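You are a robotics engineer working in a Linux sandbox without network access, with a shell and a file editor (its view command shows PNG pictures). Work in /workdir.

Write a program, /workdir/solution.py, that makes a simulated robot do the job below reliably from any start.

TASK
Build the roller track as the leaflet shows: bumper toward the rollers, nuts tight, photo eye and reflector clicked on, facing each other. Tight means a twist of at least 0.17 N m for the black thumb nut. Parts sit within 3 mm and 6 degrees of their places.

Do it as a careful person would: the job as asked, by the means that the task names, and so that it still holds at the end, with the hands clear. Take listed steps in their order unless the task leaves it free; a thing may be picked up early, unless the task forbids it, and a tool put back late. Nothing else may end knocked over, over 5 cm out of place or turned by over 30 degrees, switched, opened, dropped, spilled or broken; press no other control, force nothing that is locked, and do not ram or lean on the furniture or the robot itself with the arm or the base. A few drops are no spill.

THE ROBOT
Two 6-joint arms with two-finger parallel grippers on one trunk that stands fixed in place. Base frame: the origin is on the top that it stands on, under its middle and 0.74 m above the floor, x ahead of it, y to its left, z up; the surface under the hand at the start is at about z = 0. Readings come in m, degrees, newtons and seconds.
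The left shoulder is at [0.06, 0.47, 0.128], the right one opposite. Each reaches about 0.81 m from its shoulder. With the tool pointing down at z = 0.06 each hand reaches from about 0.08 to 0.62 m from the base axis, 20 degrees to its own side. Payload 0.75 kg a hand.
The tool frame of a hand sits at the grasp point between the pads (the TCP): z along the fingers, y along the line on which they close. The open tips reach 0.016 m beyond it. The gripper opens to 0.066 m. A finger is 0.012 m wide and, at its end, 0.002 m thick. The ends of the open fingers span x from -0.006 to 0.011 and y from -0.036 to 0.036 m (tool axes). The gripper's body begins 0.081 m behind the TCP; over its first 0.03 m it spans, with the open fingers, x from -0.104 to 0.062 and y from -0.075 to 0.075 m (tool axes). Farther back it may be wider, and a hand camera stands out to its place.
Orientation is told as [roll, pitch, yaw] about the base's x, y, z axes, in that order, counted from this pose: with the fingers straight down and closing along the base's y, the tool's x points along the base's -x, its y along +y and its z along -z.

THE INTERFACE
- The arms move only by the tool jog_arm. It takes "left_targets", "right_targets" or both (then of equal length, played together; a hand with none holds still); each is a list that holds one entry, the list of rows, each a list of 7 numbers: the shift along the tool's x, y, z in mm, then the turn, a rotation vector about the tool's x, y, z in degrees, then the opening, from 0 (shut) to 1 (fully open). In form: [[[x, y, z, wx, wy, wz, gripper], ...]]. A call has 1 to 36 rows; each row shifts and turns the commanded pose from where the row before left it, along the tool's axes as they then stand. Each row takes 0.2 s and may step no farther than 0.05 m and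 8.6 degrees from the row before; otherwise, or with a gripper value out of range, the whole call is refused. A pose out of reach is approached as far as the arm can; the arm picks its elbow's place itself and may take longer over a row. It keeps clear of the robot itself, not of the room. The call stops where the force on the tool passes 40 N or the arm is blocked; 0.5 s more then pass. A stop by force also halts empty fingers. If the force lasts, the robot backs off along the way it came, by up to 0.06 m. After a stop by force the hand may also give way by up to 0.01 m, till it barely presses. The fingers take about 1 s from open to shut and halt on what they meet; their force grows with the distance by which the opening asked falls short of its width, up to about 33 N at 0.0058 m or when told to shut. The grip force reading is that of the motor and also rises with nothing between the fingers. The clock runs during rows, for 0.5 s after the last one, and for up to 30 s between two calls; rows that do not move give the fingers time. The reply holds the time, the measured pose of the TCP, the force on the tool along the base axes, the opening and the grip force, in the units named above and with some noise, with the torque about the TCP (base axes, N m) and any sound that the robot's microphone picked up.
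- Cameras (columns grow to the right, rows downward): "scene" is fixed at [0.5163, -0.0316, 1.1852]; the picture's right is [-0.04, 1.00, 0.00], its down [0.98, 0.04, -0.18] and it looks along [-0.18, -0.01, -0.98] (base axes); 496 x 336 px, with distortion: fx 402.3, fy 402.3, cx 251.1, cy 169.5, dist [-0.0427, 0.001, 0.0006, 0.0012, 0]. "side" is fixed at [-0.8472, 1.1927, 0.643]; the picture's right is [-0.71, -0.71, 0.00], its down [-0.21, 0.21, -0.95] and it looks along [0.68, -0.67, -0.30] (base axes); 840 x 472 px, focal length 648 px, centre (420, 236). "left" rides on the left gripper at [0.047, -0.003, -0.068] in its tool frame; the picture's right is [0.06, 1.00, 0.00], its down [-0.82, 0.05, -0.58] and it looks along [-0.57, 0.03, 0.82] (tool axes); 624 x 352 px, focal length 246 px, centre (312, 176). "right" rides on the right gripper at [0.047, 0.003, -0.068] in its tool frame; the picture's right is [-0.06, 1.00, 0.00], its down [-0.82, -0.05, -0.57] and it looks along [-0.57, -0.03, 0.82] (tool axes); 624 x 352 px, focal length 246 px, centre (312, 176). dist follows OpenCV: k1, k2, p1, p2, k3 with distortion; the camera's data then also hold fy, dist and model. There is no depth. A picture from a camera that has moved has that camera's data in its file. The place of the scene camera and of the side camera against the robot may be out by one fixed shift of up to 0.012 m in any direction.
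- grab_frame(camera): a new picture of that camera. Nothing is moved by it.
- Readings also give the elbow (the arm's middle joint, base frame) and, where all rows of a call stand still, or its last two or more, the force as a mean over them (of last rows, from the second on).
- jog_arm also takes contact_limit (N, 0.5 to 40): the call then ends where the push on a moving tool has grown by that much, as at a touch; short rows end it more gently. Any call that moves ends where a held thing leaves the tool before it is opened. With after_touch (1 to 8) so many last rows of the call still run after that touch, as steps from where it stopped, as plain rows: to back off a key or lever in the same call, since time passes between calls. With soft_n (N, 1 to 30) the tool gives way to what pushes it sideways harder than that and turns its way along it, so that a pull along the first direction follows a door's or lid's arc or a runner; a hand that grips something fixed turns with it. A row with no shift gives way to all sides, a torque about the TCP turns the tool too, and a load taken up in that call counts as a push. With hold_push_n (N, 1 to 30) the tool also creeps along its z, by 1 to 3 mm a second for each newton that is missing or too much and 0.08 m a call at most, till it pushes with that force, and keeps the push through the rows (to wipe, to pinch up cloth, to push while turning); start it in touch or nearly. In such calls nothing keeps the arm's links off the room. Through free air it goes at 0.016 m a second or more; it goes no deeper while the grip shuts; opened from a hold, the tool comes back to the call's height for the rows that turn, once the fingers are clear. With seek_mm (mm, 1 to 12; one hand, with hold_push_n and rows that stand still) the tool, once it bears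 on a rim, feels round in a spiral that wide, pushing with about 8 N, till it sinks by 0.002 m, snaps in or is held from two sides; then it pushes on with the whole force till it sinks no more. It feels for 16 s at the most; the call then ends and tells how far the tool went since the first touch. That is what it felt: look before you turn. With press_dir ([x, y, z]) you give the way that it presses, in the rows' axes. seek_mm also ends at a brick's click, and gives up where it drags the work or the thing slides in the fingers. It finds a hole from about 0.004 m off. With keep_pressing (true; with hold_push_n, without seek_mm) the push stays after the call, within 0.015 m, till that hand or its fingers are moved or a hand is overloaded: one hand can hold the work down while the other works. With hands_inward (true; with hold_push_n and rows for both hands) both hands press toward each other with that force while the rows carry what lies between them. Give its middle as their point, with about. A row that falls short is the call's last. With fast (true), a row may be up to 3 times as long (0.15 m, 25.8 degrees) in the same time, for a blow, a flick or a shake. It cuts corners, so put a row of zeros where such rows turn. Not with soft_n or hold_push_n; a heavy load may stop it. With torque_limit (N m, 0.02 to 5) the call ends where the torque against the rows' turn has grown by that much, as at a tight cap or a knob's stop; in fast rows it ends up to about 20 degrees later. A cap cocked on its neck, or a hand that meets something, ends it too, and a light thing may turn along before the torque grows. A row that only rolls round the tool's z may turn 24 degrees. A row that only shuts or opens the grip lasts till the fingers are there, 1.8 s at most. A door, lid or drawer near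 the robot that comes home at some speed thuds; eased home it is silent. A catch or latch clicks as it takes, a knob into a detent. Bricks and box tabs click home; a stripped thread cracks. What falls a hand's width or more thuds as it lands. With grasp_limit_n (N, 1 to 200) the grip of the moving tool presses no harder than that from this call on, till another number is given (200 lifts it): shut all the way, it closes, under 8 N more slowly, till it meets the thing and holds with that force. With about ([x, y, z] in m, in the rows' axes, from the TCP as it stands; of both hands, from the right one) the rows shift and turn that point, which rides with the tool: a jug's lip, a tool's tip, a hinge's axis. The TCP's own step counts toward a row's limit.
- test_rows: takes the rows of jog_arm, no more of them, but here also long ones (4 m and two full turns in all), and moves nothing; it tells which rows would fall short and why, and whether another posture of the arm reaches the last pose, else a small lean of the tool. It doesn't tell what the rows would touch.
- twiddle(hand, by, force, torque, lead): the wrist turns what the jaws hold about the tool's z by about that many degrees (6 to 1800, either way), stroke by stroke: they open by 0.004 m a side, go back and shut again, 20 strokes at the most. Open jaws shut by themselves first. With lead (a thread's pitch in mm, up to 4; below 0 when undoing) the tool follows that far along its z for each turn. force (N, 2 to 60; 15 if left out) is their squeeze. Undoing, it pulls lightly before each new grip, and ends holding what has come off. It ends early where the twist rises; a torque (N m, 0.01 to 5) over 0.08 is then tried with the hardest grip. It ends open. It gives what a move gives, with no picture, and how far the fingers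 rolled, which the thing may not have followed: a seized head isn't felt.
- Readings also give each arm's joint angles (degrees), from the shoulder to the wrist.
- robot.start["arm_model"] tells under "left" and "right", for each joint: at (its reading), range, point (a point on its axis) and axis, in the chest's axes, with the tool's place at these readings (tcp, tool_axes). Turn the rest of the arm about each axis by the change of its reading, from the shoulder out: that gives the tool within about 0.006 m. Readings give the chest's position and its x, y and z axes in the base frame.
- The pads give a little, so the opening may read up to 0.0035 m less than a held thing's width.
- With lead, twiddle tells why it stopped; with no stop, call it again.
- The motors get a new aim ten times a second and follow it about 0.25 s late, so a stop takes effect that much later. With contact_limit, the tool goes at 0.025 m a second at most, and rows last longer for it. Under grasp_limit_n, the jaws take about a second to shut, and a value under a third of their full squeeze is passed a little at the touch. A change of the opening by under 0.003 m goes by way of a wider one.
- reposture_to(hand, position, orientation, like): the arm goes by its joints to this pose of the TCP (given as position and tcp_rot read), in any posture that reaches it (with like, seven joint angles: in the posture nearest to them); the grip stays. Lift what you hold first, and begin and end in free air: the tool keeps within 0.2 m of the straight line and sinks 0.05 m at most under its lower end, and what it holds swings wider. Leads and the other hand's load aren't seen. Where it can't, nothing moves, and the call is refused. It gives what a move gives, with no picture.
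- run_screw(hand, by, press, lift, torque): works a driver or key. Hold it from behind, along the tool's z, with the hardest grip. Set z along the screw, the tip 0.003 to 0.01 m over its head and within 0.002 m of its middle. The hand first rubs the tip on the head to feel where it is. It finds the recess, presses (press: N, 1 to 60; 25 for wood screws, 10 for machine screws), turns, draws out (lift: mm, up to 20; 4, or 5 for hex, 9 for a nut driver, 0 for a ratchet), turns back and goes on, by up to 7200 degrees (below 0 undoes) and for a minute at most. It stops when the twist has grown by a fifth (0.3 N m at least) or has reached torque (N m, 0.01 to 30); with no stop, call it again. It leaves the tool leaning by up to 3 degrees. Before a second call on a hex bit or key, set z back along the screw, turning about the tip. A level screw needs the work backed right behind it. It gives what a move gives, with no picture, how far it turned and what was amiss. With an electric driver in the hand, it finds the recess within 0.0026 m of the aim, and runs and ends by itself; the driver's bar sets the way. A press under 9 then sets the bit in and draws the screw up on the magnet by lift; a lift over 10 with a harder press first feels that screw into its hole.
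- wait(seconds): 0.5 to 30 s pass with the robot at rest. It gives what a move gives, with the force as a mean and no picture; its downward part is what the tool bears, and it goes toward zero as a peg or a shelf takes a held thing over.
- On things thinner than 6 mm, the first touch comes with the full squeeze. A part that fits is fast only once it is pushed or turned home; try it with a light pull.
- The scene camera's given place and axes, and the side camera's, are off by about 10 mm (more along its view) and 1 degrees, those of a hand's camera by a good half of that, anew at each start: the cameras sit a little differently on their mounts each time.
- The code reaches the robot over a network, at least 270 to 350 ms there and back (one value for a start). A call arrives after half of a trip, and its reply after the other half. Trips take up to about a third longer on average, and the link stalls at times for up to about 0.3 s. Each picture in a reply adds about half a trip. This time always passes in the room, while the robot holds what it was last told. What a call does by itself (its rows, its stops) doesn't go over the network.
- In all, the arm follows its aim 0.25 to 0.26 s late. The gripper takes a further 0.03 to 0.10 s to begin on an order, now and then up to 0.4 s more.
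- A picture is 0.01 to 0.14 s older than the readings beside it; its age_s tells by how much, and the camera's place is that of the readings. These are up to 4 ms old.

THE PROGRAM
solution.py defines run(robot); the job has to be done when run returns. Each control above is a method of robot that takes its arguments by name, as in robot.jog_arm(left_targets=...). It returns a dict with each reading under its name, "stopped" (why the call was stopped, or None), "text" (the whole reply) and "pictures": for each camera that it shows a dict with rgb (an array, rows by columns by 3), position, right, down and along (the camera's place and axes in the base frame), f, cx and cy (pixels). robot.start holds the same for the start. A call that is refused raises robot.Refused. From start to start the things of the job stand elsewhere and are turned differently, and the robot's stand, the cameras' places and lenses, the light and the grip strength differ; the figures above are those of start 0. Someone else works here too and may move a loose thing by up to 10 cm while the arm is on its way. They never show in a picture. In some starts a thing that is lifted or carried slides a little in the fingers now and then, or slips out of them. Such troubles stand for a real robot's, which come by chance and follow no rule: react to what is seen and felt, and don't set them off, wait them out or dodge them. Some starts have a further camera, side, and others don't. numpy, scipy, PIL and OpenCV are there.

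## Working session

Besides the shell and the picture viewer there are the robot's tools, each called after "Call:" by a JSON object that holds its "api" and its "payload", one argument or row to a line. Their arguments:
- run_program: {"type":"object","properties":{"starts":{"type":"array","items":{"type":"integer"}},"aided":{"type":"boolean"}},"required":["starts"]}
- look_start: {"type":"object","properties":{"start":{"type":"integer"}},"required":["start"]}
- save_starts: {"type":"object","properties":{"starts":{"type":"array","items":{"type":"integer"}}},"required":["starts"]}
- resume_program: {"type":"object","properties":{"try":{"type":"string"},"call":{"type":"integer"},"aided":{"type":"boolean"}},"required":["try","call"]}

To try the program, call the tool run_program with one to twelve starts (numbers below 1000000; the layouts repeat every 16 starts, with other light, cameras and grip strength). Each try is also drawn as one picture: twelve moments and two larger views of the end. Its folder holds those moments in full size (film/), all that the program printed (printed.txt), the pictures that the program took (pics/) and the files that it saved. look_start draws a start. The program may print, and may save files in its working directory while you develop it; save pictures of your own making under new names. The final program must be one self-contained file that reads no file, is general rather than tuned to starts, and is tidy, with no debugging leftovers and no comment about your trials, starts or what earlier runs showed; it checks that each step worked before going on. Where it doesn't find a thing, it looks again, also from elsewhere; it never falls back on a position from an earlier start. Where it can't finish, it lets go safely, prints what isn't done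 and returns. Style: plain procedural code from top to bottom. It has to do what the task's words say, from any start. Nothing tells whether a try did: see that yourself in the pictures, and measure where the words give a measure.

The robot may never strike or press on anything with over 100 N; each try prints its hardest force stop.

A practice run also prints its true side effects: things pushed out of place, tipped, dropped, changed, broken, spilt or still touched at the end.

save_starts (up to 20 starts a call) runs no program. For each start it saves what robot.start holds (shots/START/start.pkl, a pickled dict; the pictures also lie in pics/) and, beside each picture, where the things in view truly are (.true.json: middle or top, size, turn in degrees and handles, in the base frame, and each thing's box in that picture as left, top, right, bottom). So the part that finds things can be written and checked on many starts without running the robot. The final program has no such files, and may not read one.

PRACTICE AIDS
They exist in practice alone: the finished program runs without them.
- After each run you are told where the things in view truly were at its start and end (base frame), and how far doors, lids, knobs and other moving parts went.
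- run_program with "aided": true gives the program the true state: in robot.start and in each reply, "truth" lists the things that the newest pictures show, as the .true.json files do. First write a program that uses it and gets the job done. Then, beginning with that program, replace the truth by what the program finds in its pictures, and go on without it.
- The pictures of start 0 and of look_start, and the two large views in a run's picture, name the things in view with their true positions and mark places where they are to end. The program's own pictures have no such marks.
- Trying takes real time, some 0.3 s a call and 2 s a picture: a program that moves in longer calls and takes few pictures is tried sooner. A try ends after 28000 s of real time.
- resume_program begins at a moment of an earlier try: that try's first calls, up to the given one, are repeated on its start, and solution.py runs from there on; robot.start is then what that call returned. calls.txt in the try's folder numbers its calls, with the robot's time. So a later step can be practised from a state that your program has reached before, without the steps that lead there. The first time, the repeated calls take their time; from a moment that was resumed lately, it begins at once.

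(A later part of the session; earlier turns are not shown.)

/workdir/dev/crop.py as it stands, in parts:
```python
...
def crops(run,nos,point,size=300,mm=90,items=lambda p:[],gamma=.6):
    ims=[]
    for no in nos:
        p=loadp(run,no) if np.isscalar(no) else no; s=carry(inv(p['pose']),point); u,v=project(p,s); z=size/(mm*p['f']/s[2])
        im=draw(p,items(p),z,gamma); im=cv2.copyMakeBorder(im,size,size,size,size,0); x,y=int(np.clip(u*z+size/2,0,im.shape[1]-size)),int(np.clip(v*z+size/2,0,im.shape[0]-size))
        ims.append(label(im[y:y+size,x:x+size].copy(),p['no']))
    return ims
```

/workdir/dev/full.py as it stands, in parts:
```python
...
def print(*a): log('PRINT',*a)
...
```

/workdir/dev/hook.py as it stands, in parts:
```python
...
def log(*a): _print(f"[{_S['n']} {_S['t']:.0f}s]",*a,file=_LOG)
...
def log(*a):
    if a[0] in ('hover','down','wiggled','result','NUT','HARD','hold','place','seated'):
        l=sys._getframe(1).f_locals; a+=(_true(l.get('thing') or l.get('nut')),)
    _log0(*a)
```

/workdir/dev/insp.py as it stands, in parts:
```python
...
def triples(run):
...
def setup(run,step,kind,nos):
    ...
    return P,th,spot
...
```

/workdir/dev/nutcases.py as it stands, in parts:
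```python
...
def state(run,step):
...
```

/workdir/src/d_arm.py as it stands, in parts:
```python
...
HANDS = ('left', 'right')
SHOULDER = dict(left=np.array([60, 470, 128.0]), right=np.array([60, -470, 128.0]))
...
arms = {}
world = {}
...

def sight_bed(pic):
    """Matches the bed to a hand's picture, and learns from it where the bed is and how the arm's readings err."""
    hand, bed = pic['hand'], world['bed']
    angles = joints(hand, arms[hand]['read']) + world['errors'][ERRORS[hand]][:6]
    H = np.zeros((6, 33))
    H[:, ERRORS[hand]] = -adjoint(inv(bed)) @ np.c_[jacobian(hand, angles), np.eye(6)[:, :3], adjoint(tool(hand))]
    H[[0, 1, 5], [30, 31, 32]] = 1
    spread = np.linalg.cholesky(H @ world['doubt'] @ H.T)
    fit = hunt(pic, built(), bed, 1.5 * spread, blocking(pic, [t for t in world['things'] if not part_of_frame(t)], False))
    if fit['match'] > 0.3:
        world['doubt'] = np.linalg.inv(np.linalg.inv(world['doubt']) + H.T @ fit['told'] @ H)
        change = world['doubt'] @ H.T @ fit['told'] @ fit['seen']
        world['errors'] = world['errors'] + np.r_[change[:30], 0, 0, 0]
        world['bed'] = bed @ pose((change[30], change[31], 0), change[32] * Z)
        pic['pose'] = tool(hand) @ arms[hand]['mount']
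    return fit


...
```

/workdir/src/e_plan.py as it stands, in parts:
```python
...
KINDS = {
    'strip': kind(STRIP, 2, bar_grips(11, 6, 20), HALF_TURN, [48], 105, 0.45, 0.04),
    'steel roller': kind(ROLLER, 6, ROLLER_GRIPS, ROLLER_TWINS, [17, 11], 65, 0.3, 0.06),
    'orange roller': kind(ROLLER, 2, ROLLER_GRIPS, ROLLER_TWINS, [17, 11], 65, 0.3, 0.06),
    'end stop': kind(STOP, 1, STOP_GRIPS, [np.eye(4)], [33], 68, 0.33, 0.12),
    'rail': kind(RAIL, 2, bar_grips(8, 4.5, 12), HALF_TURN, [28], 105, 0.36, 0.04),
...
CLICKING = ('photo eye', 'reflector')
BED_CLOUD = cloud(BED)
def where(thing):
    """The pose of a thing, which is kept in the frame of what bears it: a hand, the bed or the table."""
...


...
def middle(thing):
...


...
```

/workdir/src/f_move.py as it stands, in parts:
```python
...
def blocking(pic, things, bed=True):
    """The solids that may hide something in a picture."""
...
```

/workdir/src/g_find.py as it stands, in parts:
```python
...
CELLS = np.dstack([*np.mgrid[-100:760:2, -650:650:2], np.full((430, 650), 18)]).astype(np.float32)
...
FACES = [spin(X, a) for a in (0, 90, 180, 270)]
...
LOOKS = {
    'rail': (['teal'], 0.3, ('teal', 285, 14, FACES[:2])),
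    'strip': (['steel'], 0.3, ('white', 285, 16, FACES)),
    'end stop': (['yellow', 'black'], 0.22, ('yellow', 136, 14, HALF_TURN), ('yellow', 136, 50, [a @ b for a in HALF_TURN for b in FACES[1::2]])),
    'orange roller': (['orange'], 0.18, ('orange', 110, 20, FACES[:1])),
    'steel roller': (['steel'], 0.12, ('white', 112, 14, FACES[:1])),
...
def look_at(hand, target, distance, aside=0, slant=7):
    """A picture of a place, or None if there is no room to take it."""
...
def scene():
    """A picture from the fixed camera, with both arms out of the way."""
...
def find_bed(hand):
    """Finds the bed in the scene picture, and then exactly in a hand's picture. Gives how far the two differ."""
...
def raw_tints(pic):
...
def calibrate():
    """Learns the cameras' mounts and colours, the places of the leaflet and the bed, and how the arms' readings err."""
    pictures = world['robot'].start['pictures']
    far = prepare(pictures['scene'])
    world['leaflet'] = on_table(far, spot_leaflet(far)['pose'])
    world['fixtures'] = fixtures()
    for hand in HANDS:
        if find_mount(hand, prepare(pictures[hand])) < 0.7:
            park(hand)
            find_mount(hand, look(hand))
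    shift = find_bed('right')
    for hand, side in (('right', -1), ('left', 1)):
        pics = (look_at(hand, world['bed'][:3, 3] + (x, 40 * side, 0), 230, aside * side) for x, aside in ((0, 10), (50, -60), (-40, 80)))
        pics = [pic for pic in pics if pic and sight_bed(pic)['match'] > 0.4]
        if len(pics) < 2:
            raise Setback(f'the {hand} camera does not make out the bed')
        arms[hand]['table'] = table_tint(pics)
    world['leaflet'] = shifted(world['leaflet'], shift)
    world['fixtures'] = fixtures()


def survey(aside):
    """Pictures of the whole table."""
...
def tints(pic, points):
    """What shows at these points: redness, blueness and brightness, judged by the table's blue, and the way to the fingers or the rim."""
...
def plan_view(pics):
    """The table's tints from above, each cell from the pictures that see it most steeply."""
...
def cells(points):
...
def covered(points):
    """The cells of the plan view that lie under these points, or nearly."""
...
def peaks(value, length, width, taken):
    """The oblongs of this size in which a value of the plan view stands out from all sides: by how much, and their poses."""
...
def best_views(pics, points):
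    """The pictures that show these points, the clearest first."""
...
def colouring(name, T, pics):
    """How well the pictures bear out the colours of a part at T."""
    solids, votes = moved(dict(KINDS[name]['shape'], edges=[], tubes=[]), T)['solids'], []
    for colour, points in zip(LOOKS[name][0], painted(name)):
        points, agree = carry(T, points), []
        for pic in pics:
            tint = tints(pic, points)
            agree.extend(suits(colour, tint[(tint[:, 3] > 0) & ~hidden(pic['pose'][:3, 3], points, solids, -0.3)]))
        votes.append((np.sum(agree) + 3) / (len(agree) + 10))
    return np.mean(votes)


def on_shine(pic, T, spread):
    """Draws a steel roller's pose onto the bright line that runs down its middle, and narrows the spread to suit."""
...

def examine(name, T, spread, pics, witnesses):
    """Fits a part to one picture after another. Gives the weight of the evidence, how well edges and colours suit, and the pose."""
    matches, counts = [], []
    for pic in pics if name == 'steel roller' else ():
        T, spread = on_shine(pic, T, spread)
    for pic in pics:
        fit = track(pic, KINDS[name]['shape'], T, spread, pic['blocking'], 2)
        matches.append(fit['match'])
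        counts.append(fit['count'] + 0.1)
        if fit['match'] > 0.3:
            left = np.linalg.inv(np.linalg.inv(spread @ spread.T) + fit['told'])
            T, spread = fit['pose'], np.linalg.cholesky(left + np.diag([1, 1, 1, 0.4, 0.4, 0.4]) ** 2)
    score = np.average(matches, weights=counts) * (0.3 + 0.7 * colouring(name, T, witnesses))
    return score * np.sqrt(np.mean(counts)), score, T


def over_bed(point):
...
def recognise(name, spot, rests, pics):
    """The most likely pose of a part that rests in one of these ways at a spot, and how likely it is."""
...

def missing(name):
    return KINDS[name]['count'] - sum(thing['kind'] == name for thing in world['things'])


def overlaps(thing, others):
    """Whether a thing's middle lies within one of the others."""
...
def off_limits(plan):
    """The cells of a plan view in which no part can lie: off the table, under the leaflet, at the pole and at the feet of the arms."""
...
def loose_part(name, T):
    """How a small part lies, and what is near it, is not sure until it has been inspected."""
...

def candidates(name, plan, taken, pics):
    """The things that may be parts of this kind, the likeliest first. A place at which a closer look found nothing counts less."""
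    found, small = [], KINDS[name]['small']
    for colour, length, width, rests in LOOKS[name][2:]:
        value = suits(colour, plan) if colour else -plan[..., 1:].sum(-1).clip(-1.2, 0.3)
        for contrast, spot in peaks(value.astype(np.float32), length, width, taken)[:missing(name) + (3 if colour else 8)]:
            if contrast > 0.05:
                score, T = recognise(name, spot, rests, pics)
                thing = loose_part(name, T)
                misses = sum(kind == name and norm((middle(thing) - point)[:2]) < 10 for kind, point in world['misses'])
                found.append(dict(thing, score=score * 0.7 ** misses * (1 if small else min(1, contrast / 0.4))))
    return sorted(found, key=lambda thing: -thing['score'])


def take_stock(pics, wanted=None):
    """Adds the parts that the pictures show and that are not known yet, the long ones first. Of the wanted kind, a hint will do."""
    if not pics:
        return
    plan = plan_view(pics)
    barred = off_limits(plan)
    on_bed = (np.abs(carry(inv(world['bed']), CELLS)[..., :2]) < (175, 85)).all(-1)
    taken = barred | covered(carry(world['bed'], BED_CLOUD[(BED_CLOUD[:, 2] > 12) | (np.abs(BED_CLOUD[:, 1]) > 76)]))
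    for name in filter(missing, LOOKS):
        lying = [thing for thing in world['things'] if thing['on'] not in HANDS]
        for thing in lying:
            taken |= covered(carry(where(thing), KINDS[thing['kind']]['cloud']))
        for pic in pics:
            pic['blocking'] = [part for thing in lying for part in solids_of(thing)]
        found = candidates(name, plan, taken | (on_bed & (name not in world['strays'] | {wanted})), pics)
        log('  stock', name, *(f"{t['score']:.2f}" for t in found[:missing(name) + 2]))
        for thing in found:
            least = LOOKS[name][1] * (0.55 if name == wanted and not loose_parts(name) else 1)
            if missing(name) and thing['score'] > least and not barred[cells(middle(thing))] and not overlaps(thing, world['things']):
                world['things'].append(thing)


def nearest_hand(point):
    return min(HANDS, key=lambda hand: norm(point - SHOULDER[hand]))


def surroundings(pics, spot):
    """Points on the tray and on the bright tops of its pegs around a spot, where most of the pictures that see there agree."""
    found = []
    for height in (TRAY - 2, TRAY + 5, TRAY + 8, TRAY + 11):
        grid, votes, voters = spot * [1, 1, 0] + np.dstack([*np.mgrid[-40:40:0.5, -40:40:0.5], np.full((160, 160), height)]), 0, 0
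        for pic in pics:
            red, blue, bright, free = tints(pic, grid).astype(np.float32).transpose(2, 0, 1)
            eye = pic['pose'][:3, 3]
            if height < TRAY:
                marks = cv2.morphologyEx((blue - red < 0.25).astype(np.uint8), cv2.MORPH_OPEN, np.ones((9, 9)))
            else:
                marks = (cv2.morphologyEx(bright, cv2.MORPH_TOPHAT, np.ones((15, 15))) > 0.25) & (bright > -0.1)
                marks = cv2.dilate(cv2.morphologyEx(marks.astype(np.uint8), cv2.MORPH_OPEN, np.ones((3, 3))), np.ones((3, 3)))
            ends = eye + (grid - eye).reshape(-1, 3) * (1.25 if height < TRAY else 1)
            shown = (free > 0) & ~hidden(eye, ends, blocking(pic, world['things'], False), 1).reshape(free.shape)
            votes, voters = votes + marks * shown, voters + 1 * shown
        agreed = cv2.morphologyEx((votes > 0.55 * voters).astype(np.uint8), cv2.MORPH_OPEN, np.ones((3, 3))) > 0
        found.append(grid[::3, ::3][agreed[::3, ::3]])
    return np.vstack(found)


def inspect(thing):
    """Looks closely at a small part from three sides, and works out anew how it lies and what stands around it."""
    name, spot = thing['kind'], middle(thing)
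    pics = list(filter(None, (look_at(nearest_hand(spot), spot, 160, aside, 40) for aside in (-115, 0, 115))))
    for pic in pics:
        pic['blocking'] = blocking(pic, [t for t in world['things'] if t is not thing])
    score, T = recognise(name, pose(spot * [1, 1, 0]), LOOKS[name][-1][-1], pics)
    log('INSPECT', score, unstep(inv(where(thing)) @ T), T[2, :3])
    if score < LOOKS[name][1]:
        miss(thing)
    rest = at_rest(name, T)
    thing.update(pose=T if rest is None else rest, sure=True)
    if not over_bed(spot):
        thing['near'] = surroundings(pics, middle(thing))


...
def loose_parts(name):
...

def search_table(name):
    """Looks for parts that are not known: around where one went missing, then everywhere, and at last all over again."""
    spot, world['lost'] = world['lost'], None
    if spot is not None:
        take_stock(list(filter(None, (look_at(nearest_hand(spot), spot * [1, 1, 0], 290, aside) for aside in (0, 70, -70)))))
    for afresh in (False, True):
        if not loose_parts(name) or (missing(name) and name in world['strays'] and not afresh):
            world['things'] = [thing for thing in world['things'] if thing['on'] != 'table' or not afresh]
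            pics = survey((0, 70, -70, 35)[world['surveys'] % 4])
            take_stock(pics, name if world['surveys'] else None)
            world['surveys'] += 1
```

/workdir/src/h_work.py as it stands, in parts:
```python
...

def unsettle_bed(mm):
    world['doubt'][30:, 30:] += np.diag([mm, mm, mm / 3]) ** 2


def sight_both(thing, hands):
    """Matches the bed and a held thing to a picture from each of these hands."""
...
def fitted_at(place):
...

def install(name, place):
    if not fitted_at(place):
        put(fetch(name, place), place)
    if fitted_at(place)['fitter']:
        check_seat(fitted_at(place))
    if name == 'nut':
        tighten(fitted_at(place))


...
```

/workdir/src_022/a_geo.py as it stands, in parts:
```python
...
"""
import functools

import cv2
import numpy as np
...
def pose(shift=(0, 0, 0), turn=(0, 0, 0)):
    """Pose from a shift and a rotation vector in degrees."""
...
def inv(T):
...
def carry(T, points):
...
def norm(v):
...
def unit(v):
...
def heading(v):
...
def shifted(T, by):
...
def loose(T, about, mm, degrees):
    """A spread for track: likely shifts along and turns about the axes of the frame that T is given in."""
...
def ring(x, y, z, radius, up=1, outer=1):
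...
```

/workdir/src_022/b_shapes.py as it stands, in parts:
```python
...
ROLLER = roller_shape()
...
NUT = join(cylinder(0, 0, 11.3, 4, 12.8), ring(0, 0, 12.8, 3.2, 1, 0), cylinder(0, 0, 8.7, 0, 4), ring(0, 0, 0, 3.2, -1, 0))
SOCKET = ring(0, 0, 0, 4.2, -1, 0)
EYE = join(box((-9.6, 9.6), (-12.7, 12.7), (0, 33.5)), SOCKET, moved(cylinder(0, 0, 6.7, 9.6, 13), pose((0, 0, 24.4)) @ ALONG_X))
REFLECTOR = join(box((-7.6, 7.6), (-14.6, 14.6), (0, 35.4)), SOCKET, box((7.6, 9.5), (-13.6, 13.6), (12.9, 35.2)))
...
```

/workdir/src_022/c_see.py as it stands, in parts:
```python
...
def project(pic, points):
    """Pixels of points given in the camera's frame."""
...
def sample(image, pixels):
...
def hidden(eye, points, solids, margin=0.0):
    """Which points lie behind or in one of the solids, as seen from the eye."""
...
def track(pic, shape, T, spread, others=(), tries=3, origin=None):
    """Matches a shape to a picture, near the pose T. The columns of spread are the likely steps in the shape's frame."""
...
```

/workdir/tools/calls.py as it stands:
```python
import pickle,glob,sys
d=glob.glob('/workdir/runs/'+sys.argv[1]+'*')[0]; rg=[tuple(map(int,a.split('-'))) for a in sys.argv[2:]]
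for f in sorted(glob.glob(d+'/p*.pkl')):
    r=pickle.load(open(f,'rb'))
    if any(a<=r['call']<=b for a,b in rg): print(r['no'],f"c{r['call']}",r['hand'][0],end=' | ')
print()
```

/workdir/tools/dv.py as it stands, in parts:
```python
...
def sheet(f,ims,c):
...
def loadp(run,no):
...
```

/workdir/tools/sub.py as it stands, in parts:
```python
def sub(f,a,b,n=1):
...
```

View /workdir/v/a.png

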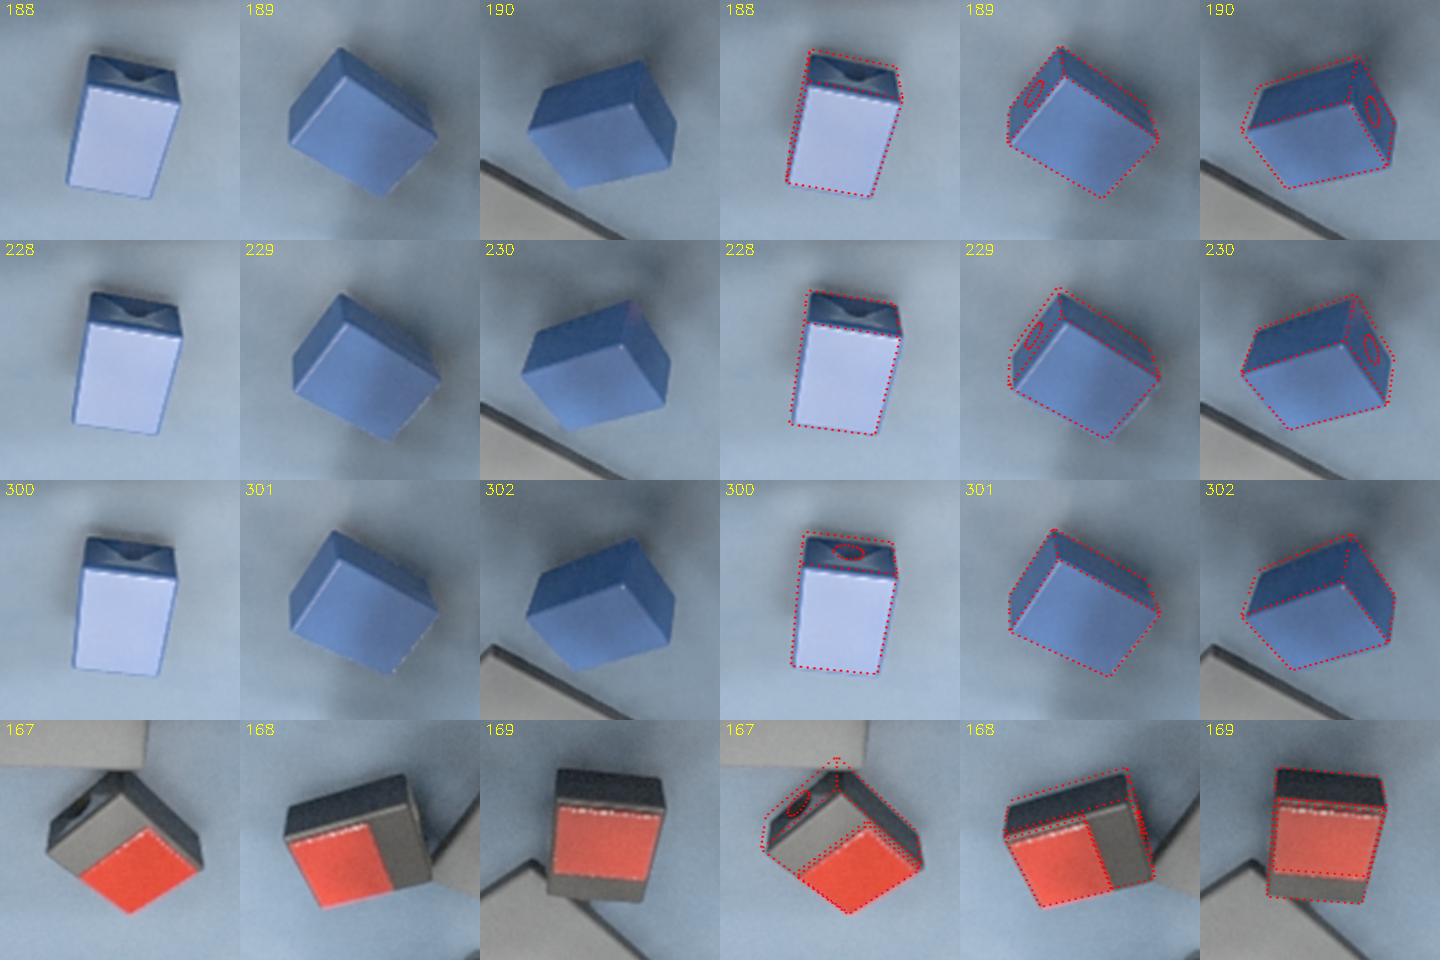

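```bash
cd /workdir && cat > /tmp/t5.py <<'EOF'
exec(open('/workdir/dev/insp.py').read())
def rough(T,z,side,pics):
    disc=np.c_[np.mgrid[-5:5.1:1,-8:8.1:1].reshape(2,-1).T,np.full(187,z)]; out=[]
    for p in pics:
        facing=side*unit(carry(inv(T),p['pose'][:3,3])-z*Z)[2]
        t=tints(p,carry(T,disc))
        if facing>.15 and (t[:,3]>0).all(): out.append((round(facing,2),round(float(np.std(t[:,2])),3),round(float(np.ptp(np.percentile(t[:,2],[10,70]))),3)))
    return [tuple(map(float,o)) for o in out]
for s in (80,81,82,83,84,85,86,92,93,95):
  run=f'022_start{s}'
  for stp,kind,nos in triples(run):
    if kind=='nut' or len(nos)<3: continue
    P,th,spot=setup(run,stp,kind,nos)
    sc,T=recognise(kind,pose(spot*[1,1,0]),LOOKS[kind][-1][-1],P)
    if sc>.3: print(s,kind[:3],f'{sc:.2f}',T[2,:3],'bottom',rough(T,0,-1,P),'top',rough(T,KINDS[kind]['size'][2],1,P))
EOF
python /tmp/t5.py
```

```text
80 pho 0.48 [-0.  0.  1.] bottom [] top [(0.72, 0.024, 0.05), (0.88, 0.069, 0.149), (0.73, 0.018, 0.036)]
80 ref 0.49 [ 0.   -0.01  1.  ] bottom [] top [(0.71, 0.038, 0.075), (0.86, 0.055, 0.119), (0.71, 0.03, 0.055)]
81 pho 0.58 [-0.01  0.    1.  ] bottom [] top [(0.74, 0.009, 0.014), (0.75, 0.024, 0.05), (0.75, 0.024, 0.034)]
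81 ref 0.58 [0. 0. 1.] bottom [] top [(0.75, 0.065, 0.097), (0.9, 0.016, 0.032), (0.74, 0.059, 0.094)]
82 ref 0.51 [ 0.02 -0.    1.  ] bottom [] top [(0.7, 0.013, 0.02), (0.73, 0.024, 0.046), (0.71, 0.021, 0.028)]
82 pho 0.46 [-0.99  0.01 -0.16] bottom [(0.29, 0.024, 0.042), (0.36, 0.08, 0.149)] top [(0.43, 0.27, 0.481)]
82 pho 0.45 [-0.99  0.02 -0.15] bottom [(0.27, 0.091, 0.06), (0.37, 0.084, 0.148)] top [(0.44, 0.287, 0.588)]
82 pho 0.45 [-0.99  0.02 -0.15] bottom [(0.28, 0.026, 0.036), (0.37, 0.096, 0.168)] top [(0.44, 0.29, 0.461)]
82 pho 0.47 [-0.99 -0.02  0.15] bottom [(0.45, 0.359, 0.837)] top [(0.26, 0.07, 0.087), (0.4, 0.072, 0.094)]
82 pho 0.48 [-0.99 -0.01  0.16] bottom [(0.44, 0.248, 0.414)] top [(0.27, 0.028, 0.048), (0.41, 0.078, 0.133)]
83 ref 0.47 [ 0. -0.  1.] bottom [] top [(0.89, 0.064, 0.129), (0.71, 0.042, 0.088), (0.71, 0.016, 0.034)]
83 pho 0.46 [ 0.   -0.01  1.  ] bottom [] top [(0.7, 0.026, 0.052), (0.71, 0.031, 0.063), (0.72, 0.037, 0.071)]
84 ref 0.46 [-0.  0.  1.] bottom [] top [(0.71, 0.022, 0.044), (0.71, 0.086, 0.178), (0.73, 0.066, 0.13)]
84 pho 0.49 [-0.02  0.01  1.  ] bottom [] top [(0.98, 0.103, 0.205), (0.72, 0.036, 0.051), (0.89, 0.026, 0.061)]
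85 ref 0.51 [-0.02  0.02  1.  ] bottom [] top [(0.69, 0.021, 0.046), (0.88, 0.042, 0.075), (0.73, 0.073, 0.166)]
85 pho 0.51 [-0.03 -0.    1.  ] bottom [] top [(0.69, 0.008, 0.014), (0.73, 0.032, 0.072), (0.72, 0.02, 0.042)]
86 pho 0.58 [-0.02  0.    1.  ] bottom [] top [(0.67, 0.025, 0.043), (0.67, 0.045, 0.089), (0.66, 0.015, 0.026)]
86 ref 0.48 [ 0.   -0.01  1.  ] bottom [] top [(0.67, 0.013, 0.025), (0.69, 0.037, 0.084), (0.67, 0.031, 0.067)]
92 pho 0.53 [ 0.01 -0.    1.  ] bottom [] top [(0.97, 0.048, 0.072), (0.71, 0.033, 0.067), (0.7, 0.054, 0.115)]
92 ref 0.46 [0.   0.01 1.  ] bottom [] top [(0.69, 0.02, 0.034), (0.69, 0.061, 0.11), (0.69, 0.034, 0.056)]
93 ref 0.45 [ 1.   -0.02 -0.01] bottom [(0.37, 0.444, 0.876)] top [(0.51, 0.085, 0.176)]
93 pho 0.44 [ 0.01 -0.    1.  ] bottom [] top [(0.73, 0.033, 0.07), (0.74, 0.062, 0.068), (0.9, 0.029, 0.052)]
95 ref 0.57 [0.   0.01 1.  ] bottom [] top [(0.71, 0.028, 0.028), (0.71, 0.029, 0.059), (0.71, 0.023, 0.05)]
95 pho 0.52 [-0.02  0.01  1.  ] bottom [] top [(0.71, 0.026, 0.048), (0.73, 0.036, 0.071), (0.98, 0.058, 0.123)]
```

```bash
cd /workdir && cat > /tmp/ed7.py <<'EOF'
exec(open('tools/sub.py').read())
sub('src/b_shapes.py',"SOCKET = ring(0, 0, 0, 4.2, -1, 0)\n","")
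sub('src/b_shapes.py'," SOCKET,","",2)
s=open('src/g_find.py').read()
a=s.index('def examine'); b=s.index('def missing')
s=s[:a]+'''def socket_bonus(name, T, pics):
    """Less than 1 if the end of a part that should have the socket looks plainer than its other end."""
    roughness = []
    for z, side in ((0, -1), (KINDS[name]['size'][2], 1)):
        face = carry(T, np.c_[np.mgrid[-5:6, -8:9].reshape(2, -1).T, np.full(187, z)])
        shown = [tints(pic, face) for pic in pics if side * unit(pic['pose'][:3, 3] - face[93]) @ T[:3, 2] > 0.2]
        roughness.append(np.mean([np.std(tint[:, 2]) for tint in shown if tint[:, 3].min() > 0] or [0.16]))
    return np.clip(0.85 + 1.5 * (roughness[0] - roughness[1]), 0.6, 1)


def examine(name, T, spread, pics, witnesses):
    """Fits a part to one picture after another. Gives the weight of the evidence, how well edges and colours suit, and the pose."""
    matches, counts = [], []
    for pic in pics if name == 'steel roller' else ():
        T, spread = on_shine(pic, T, spread)
    for pic in pics:
        fit = track(pic, KINDS[name]['shape'], T, spread, pic['blocking'], 2)
        matches.append(fit['match'])
        counts.append(fit['count'] + 0.1)
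        if fit['match'] > 0.3:
            left = np.linalg.inv(np.linalg.inv(spread @ spread.T) + fit['told'])
            T, spread = fit['pose'], np.linalg.cholesky(left + np.diag([1, 1, 1, 0.4, 0.4, 0.4]) ** 2)
    score = np.average(matches, weights=counts) * (0.3 + 0.7 * colouring(name, T, witnesses))
    return score * np.sqrt(np.mean(counts)) * (socket_bonus(name, T, witnesses) if name in CLICKING else 1), score, T


def near_bed(points, margin):
    return (np.abs(carry(inv(world['bed']), points)[..., :2] - (13, 0)) < (163 + margin, 75 + margin)).all(-1)


def recognise(name, spot, rests, pics, aloft=False):
    """The most likely pose of a part that rests in one of these ways at a spot, and how likely it is. Aloft, it may lie or lean on the bed."""
    its, guesses = KINDS[name], []
    floors, doubt = ((3, 18, 33, 48), 8) if aloft else ((4,), 4)
    tilt = np.degrees(np.arctan(30 / max(its['size'].max(), 100))) if aloft else 5 if its['small'] else 2
    pics = best_views(pics, carry(spot, its['cloud'][::11] - its['middle'] + (np.mean(floors) + 10) * Z))[:4]
    for rest, floor in itertools.product(rests, floors) if pics else ():
        T = spot @ rest @ pose(-its['middle'])
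        T = shifted(T, (floor - carry(T, its['cloud'])[:, 2].min()) * Z)
        spread = loose(T, its['middle'], np.array([5, 5, doubt]), np.array([tilt, tilt, 12 if its['small'] else 2 + 3 * aloft]))
        guesses.append(examine(name, T, spread, pics[:1], pics))
    guesses = [T for _, _, T in sorted(guesses, key=lambda guess: -guess[0])[:4 + 4 * aloft]]
    spread = np.array([2.5, 2.5, doubt]), max(6 if its['small'] else 2, tilt / 2)
    fits = [examine(name, T, loose(T, its['middle'], *spread), pics + pics[:1], pics) for T in guesses]
    return max(fits, key=lambda fit: fit[0], default=(0, 0, spot))[1:]


'''+s[b:]
open('src/g_find.py','w').write(s)
sub('src/a_geo.py',"import functools\n","import functools\nimport itertools\n")
sub('src/g_find.py',"~hidden(pic['pose'][:3, 3], points, solids, -0.3)]))","~hidden(pic['pose'][:3, 3], points, solids + pic['blocking'], -0.3)]))")
EOF
python /tmp/ed7.py; grep -n "over_bed\|strays\|'lost'" src/*.py | cut -c1-190; grep -n -E "slipped|stock|PLAN|PRINT|CHECKPOINT 0[789]" runs/022_start86/log.txt | sed -n 18,50p | cut -c1-200; python tools/calls.py 022_start86 225-300
```

```text
src/d_arm.py:92:    world['lost'] = middle(thing)
src/d_arm.py:93:    if thing['on'] in HANDS or over_bed(middle(thing)):
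src/d_arm.py:94:        world['strays'].add(thing['kind'])
src/d_arm.py:247:                 things=[], bare=False, surveys=0, lost=None, strays=set(), misses=[], bad_grips=[])
src/g_find.py:384:        found = candidates(name, plan, taken | (on_bed & (name not in world['strays'] | {wanted})), pics)
src/g_find.py:429:    if not over_bed(spot):
src/g_find.py:444:    spot, world['lost'] = world['lost'], None
src/g_find.py:448:        if not loose_parts(name) or (missing(name) and name in world['strays'] and not afresh):
src/h_work.py:120:    home = [] if over_bed(carry(thing['home'], KINDS[thing['kind']]['middle'])) else [thing['home']]
src/h_work.py:128:        if not things and (world['lost'] is not None or not loose_parts(name)):
src/h_work.py:130:        things = things or [t for t in loose_parts(name) if over_bed(middle(t))] or loose_parts(name)
162:[208 468s] CHECKPOINT 07
164:[208 468s] PLAN steel roller right 0.3266933541148421 False False [ 144.6  -246.62    9.08] lean 0.28785389606579914 x 16.8000000000064
181:[230 508s] CHECKPOINT 08
183:[230 508s] PLAN steel roller right 0.9498940157367407 False False [496.7  -87.16   9.07] lean 14.976134555446905 x 16.8000000000064
190:[240 532s] PRINT fit the steel roller: the steel roller slipped out of the fingers
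191:[249 565s]   stock steel roller 0.49 0.36 0.33
192:[249 565s] PLAN steel roller right 1.3493636528031132 False False [  62.59 -237.3    10.12] lean 15.02097727985186 x 16.8000000000064
209:[274 624s] CHECKPOINT 09
211:[274 624s] PLAN steel roller right 3.304258361419523 False False [ 247.32 -500.41   10.63] lean 21.11026449548626 x 19.885456374557176
230:[296 679s] PLAN steel roller left 4.29759094562312 False False [269.96 120.    11.73] lean 15.056437350347439 x 24.8000000000064
232:[300 716s] PLAN steel roller left 9.71695315140884 False False [314.87 119.37  10.02] lean 29.99998244089396 x -3.1999999999936004
237:[308 759s] PRINT fit the steel roller: the fingers missed the steel roller
238:[310 763s] PLAN steel roller left 18.31798542522384 False True [315.03 118.62  10.02] lean 29.999961098310184 x 16.8000000000064
243:[321 808s] PRINT fit the steel roller: the steel roller is not where it was
244:[330 834s]   stock steel roller 0.43 0.38 0.15
245:[330 834s] PRINT fit the steel roller: the steel roller has to be looked at and taken anew
246:[338 897s]   stock steel roller 0.28 0.20 0.19
247:[338 897s] PLAN steel roller left 8.546473384400798 False False [372.   122.17  32.83] lean 15.035248344559871 x 24.8000000000064
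249:[346 960s] PLAN steel roller left 5.387769197774756 False False [418.5  105.43  33.42] lean 14.924569126964016 x -3.1999999999936
251:[348 987s] PLAN steel roller left 5.628484321471275 False False [354.77  99.34  31.14] lean 14.99046476910609 x 24.8000000000064
253:[350 1014s] PLAN steel roller left 6.294629853004077 False False [353.88  98.8   29.5 ] lean 16.437348663692052 x -6.0673816627948485
255:[352 1047s] PLAN steel roller left 6.9420747686007696 False False [353.04  99.3   22.59] lean 2.082849912232094 x -3.1999999999936
257:[354 1080s] PLAN steel roller left 10.58225676954887 False False [347.9   98.94  17.88] lean 30.000068004520134 x -31.1999999999936
259:[356 1113s] PRINT fit the steel roller: the steel roller could not be brought into the right grip
260:[358 1118s] PRINT fit the steel roller: the steel roller has to be looked at and taken anew
261:[364 1168s]   stock steel roller 0.48 0.21 0.15
262:[364 1168s] PRINT fit the steel roller: the steel roller has to be looked at and taken anew
263:[371 1222s]   stock steel roller 0.22 0.20 0.09
264:[371 1222s] PRINT fit the steel roller: the steel roller has to be looked at and taken anew
265:[379 1280s]   stock steel roller 0.31 0.27 0.22
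266:[379 1280s] PRINT fit the steel roller: the steel roller has to be looked at and taken anew
267:[387 1338s]   stock steel roller 0.40 0.13 0.13
268:[387 1338s] PRINT fit the steel roller: the steel roller has to be looked at and taken anew
71 c226 r | 72 c230 r | 73 c233 r | 74 c242 r | 75 c245 r | 76 c249 r | 77 c253 r | 78 c261 r | 79 c263 r | 80 c268 r | 81 c270 r | 82 c274 r | 83 c277 r | 84 c284 r | 85 c286 r | 86 c290 r | 87 c292 r | 88 c296 r | 89 c300 l | 
```

```bash
cd /workdir && cat > /tmp/ed8.py <<'EOF'
exec(open('tools/sub.py').read())
sub('src/d_arm.py','''    world['lost'] = middle(thing)
    if thing['on'] in HANDS or over_bed(middle(thing)):
        world['strays'].add(thing['kind'])
''','''    world['lost'] = middle(thing)
''')
sub('src/d_arm.py',"strays=set(), ","")
s=open('src/g_find.py').read()
a=s.index('def take_stock'); b=s.index('def nearest_hand')
s=s[:a]+'''def take_stock(pics, wanted=None):
    """Adds the parts on the table that the pictures show and that are not known yet, the long ones first. Of the wanted kind, a hint will do."""
    if not pics:
        return
    plan = plan_view(pics)
    barred = off_limits(plan)
    taken = barred | near_bed(CELLS, 6) | covered(carry(world['bed'], BED_CLOUD))
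    for name in filter(missing, LOOKS):
        lying = [thing for thing in world['things'] if thing['on'] not in HANDS]
        for thing in lying:
            taken |= covered(carry(where(thing), KINDS[thing['kind']]['cloud']))
        for pic in pics:
            pic['blocking'] = blocking({}, lying)
        found = candidates(name, plan, taken, pics)
        log('  stock', name, *(f"{t['score']:.2f}" for t in found[:missing(name) + 2]))
        for thing in found:
            least = LOOKS[name][1] * (0.55 if name == wanted and not loose_parts(name) else 1)
            if missing(name) and thing['score'] > least and not barred[cells(middle(thing))] and not overlaps(thing, world['things']):
                world['things'].append(thing)


'''+s[b:]
a=s.index('def search_table')
s=s[:a]+'''def overview():
    """A picture from the fixed camera, with the pose that the bed has in it."""
    pic = scene()
    return dict(pic, pose=shifted(pic['pose'], world['scene_error']), bed=world['bed'])


def changes(name, old, new):
    """The places at which two overviews differ in the size of a part, the clearest first. The bed may have been shifted in between."""
    views = ((new, CELLS), (old, CELLS), (old, carry(old['bed'] @ inv(new['bed']), CELLS)))
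    now, *before = (sample(raw_tints(pic), project(pic, carry(inv(pic['pose']), points))) for pic, points in views)
    change = np.min([norm(now - then - np.median(now - then, axis=(0, 1))) for then in before], axis=0).clip(0, 0.6)
    found = [peak for _, length, width, _ in LOOKS[name][2:] if length > 10 for peak in peaks(change, length, width, np.abs(CELLS[..., 1]) > 560)]
    return [spot for _, spot in sorted(found, key=lambda peak: -peak[0])]


def find_stray(name):
    """Looks for a part at the places that have changed since the last overview. It may have fallen on the bed."""
    unsettle_bed(2)
    found, new = [], overview()
    for spot in changes(name, world['overview'], new)[:4]:
        aloft = near_bed(spot[:3, 3], 55)
        pics = look_around(spot[:3, 3] + (10 + 20 * aloft) * Z, 210, 28)
        for pic in pics:
            if aloft:
                sight_bed(pic)
            pic['blocking'] = blocking(pic, world['things'])
        fits = [recognise(name, spot, rests, pics, aloft) for *_, rests in LOOKS[name][2:]]
        log('STRAY', name, spot[:2, 3], heading(spot[:3, 0]), aloft, *((round(score, 2), carry(T, KINDS[name]['middle']), T[2, :3]) for score, T in fits))
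        found += [(score * 0.7 ** misses_at(name, T), T) for score, T in fits if not overlaps(loose_part(name, T), world['things'])]
        if found and max(score for score, _ in found) > 0.36:
            break
    score, T = max(found, key=lambda fit: fit[0], default=(0, None))
    if score > 0.8 * LOOKS[name][1]:
        world['things'].append(loose_part(name, T))


def search_table(name):
    """Looks for parts that are not known: around where one went missing, where the table has changed, everywhere, and at last all over again."""
    spot, world['lost'], known = world['lost'], None, len(loose_parts(name))
    if spot is not None and not near_bed(spot, 30):
        take_stock(look_around(spot * [1, 1, 0], 290, 7))
    if len(loose_parts(name)) == known and missing(name) and world['surveys']:
        find_stray(name)
    for afresh in (False, True):
        if not loose_parts(name):
            world['things'] = [thing for thing in world['things'] if thing['on'] != 'table' or not afresh]
            pics = survey((0, 70, -70, 35)[world['surveys'] % 4])
            take_stock(pics, name if world['surveys'] else None)
            world['surveys'] += 1
'''
open('src/g_find.py','w').write(s)
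sub('src/g_find.py','''def surroundings(''','''def look_around(spot, distance, slant):
    """Pictures of a place from three sides, as far as there is room."""
    return list(filter(None, (look_at(nearest_hand(spot), spot, distance, aside * (70 + slant), slant) for aside in (-1, 0, 1))))


def surroundings(''')
sub('src/g_find.py',"    pics = list(filter(None, (look_at(nearest_hand(spot), spot, 160, aside, 40) for aside in (-115, 0, 115))))\n","    pics, aloft = look_around(spot, 160, 40), near_bed(spot, 12)\n")
sub('src/g_find.py',"LOOKS[name][-1][-1], pics)","LOOKS[name][-1][-1], pics, aloft)")
sub('src/g_find.py',"    if not over_bed(spot):","    if not aloft:")
sub('src/g_find.py','''                thing = loose_part(name, T)
                misses = sum(kind == name and norm((middle(thing) - point)[:2]) < 10 for kind, point in world['misses'])
                found.append(dict(thing, score=score * 0.7 ** misses * (1 if small else min(1, contrast / 0.4))))
''','''                found.append(dict(loose_part(name, T), score=score * 0.7 ** misses_at(name, T) * (1 if small else min(1, contrast / 0.4))))
''')
sub('src/g_find.py','''def candidates(''','''def misses_at(name, T):
    """How often a closer look has found no such part there."""
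    return sum(kind == name and norm((carry(T, KINDS[name]['middle']) - point)[:2]) < 10 for kind, point in world['misses'])


def candidates(''')
sub('src/g_find.py',"    shift = find_bed('right')\n","    world['scene_error'] = find_bed('right')\n")
sub('src/g_find.py',"shifted(world['leaflet'], shift)","shifted(world['leaflet'], world['scene_error'])")
sub('src/h_work.py',"if over_bed(carry(thing['home'], KINDS[thing['kind']]['middle'])) else","if near_bed(carry(thing['home'], KINDS[thing['kind']]['middle']), 10) else")
sub('src/h_work.py',"if over_bed(middle(t))]","if near_bed(middle(t), 10)]")
sub('src/h_work.py','''def unsettle_bed(mm):
    world['doubt'][30:, 30:] += np.diag([mm, mm, mm / 3]) ** 2


''','')
sub('src/d_arm.py','''def sight_bed(pic):''','''def unsettle_bed(mm):
    world['doubt'][30:, 30:] += np.diag([mm, mm, mm / 3]) ** 2


def sight_bed(pic):''')
sub('src/h_work.py','''def install(name, place):
    if not fitted_at(place):
''','''def install(name, place):
    if world['overview'].get('place') is not place:
        world['overview'] = dict(overview(), place=place)
    if not fitted_at(place):
''')
sub('src/d_arm.py',"surveys=0, ","surveys=0, overview={}, ")
EOF
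python /tmp/ed8.py; cat > /tmp/t6.py <<'EOF'
exec(open('/workdir/dev/insp.py').read())
run='022_start86'; state(run,8); P=[loadp(run,n) for n in (74,75,76)]
for h in HANDS: arms[h]['read']=pose((250,SHOULDER[h][1],270),180*Y)
world['things']=[t for t in world['things'] if norm(middle(t)-[496.7,-87.16,9])>10]
for p in P: p['blocking']=blocking(p,world['things'])
print(world['bed'][:3,3],heading(world['bed'][:3,0]))
ims=crops(run,P,np.array([486,-58,29]),400,220)
res=[]
for hd in range(0,180,10):
    t=time.process_time(); sc,T=recognise('steel roller',pose((489,-54,0),hd*Z),FACES[:1],P,True); print(hd,round(sc,2),T[:3,3],T[:3,0],f'{time.process_time()-t:.1f}'); res.append((sc,T))
T=max(res,key=lambda r:r[0])[1]
ims+=crops(run,P,np.array([486,-58,29]),400,220,lambda p:[(ROLLER,T)])
sheet('/workdir/v/a.png',ims,3)
EOF
python /tmp/t6.py
```

```text
[321.7   34.39   0.  ] 4.819905469510708
0 0.08 [489.   -53.86  28.  ] [1. 0. 0.] 0.2
10 0.09 [488.97 -53.86  58.  ] [0.98 0.17 0.  ] 0.2
20 0.07 [488.95 -53.86  58.  ] [0.94 0.34 0.  ] 0.2
30 0.08 [488.93 -53.87  58.  ] [0.87 0.5  0.  ] 0.2
40 0.07 [488.91 -53.89  58.  ] [0.77 0.64 0.  ] 0.2
50 0.06 [488.89 -53.91  58.  ] [0.64 0.77 0.  ] 0.2
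60 0.06 [488.87 -53.93  58.  ] [0.5  0.87 0.  ] 0.2
70 0.05 [488.86 -53.95  13.  ] [0.34 0.94 0.  ] 0.2
80 0.07 [488.86 -53.97  58.  ] [0.17 0.98 0.  ] 0.2
90 0.07 [488.86 -54.    58.  ] [0. 1. 0.] 0.2
100 0.43 [482.41 -61.01  30.18] [-0.67  0.65  0.34] 0.2
110 0.41 [482.57 -60.08  24.85] [-0.68  0.67  0.31] 0.2
120 0.26 [484.08 -62.75  33.13] [-0.71  0.67  0.21] 0.2
130 0.32 [484.19 -64.12  33.63] [-0.69  0.69  0.21] 0.2
140 0.35 [482.67 -62.43  31.39] [-0.68  0.66  0.31] 0.2
150 0.35 [482.54 -62.2   31.12] [-0.68  0.66  0.32] 0.2
160 0.36 [483.82 -64.7   34.25] [-0.68  0.7   0.2 ] 0.2
170 0.08 [488.97 -54.14  13.  ] [-0.98  0.17  0.  ] 0.2
```

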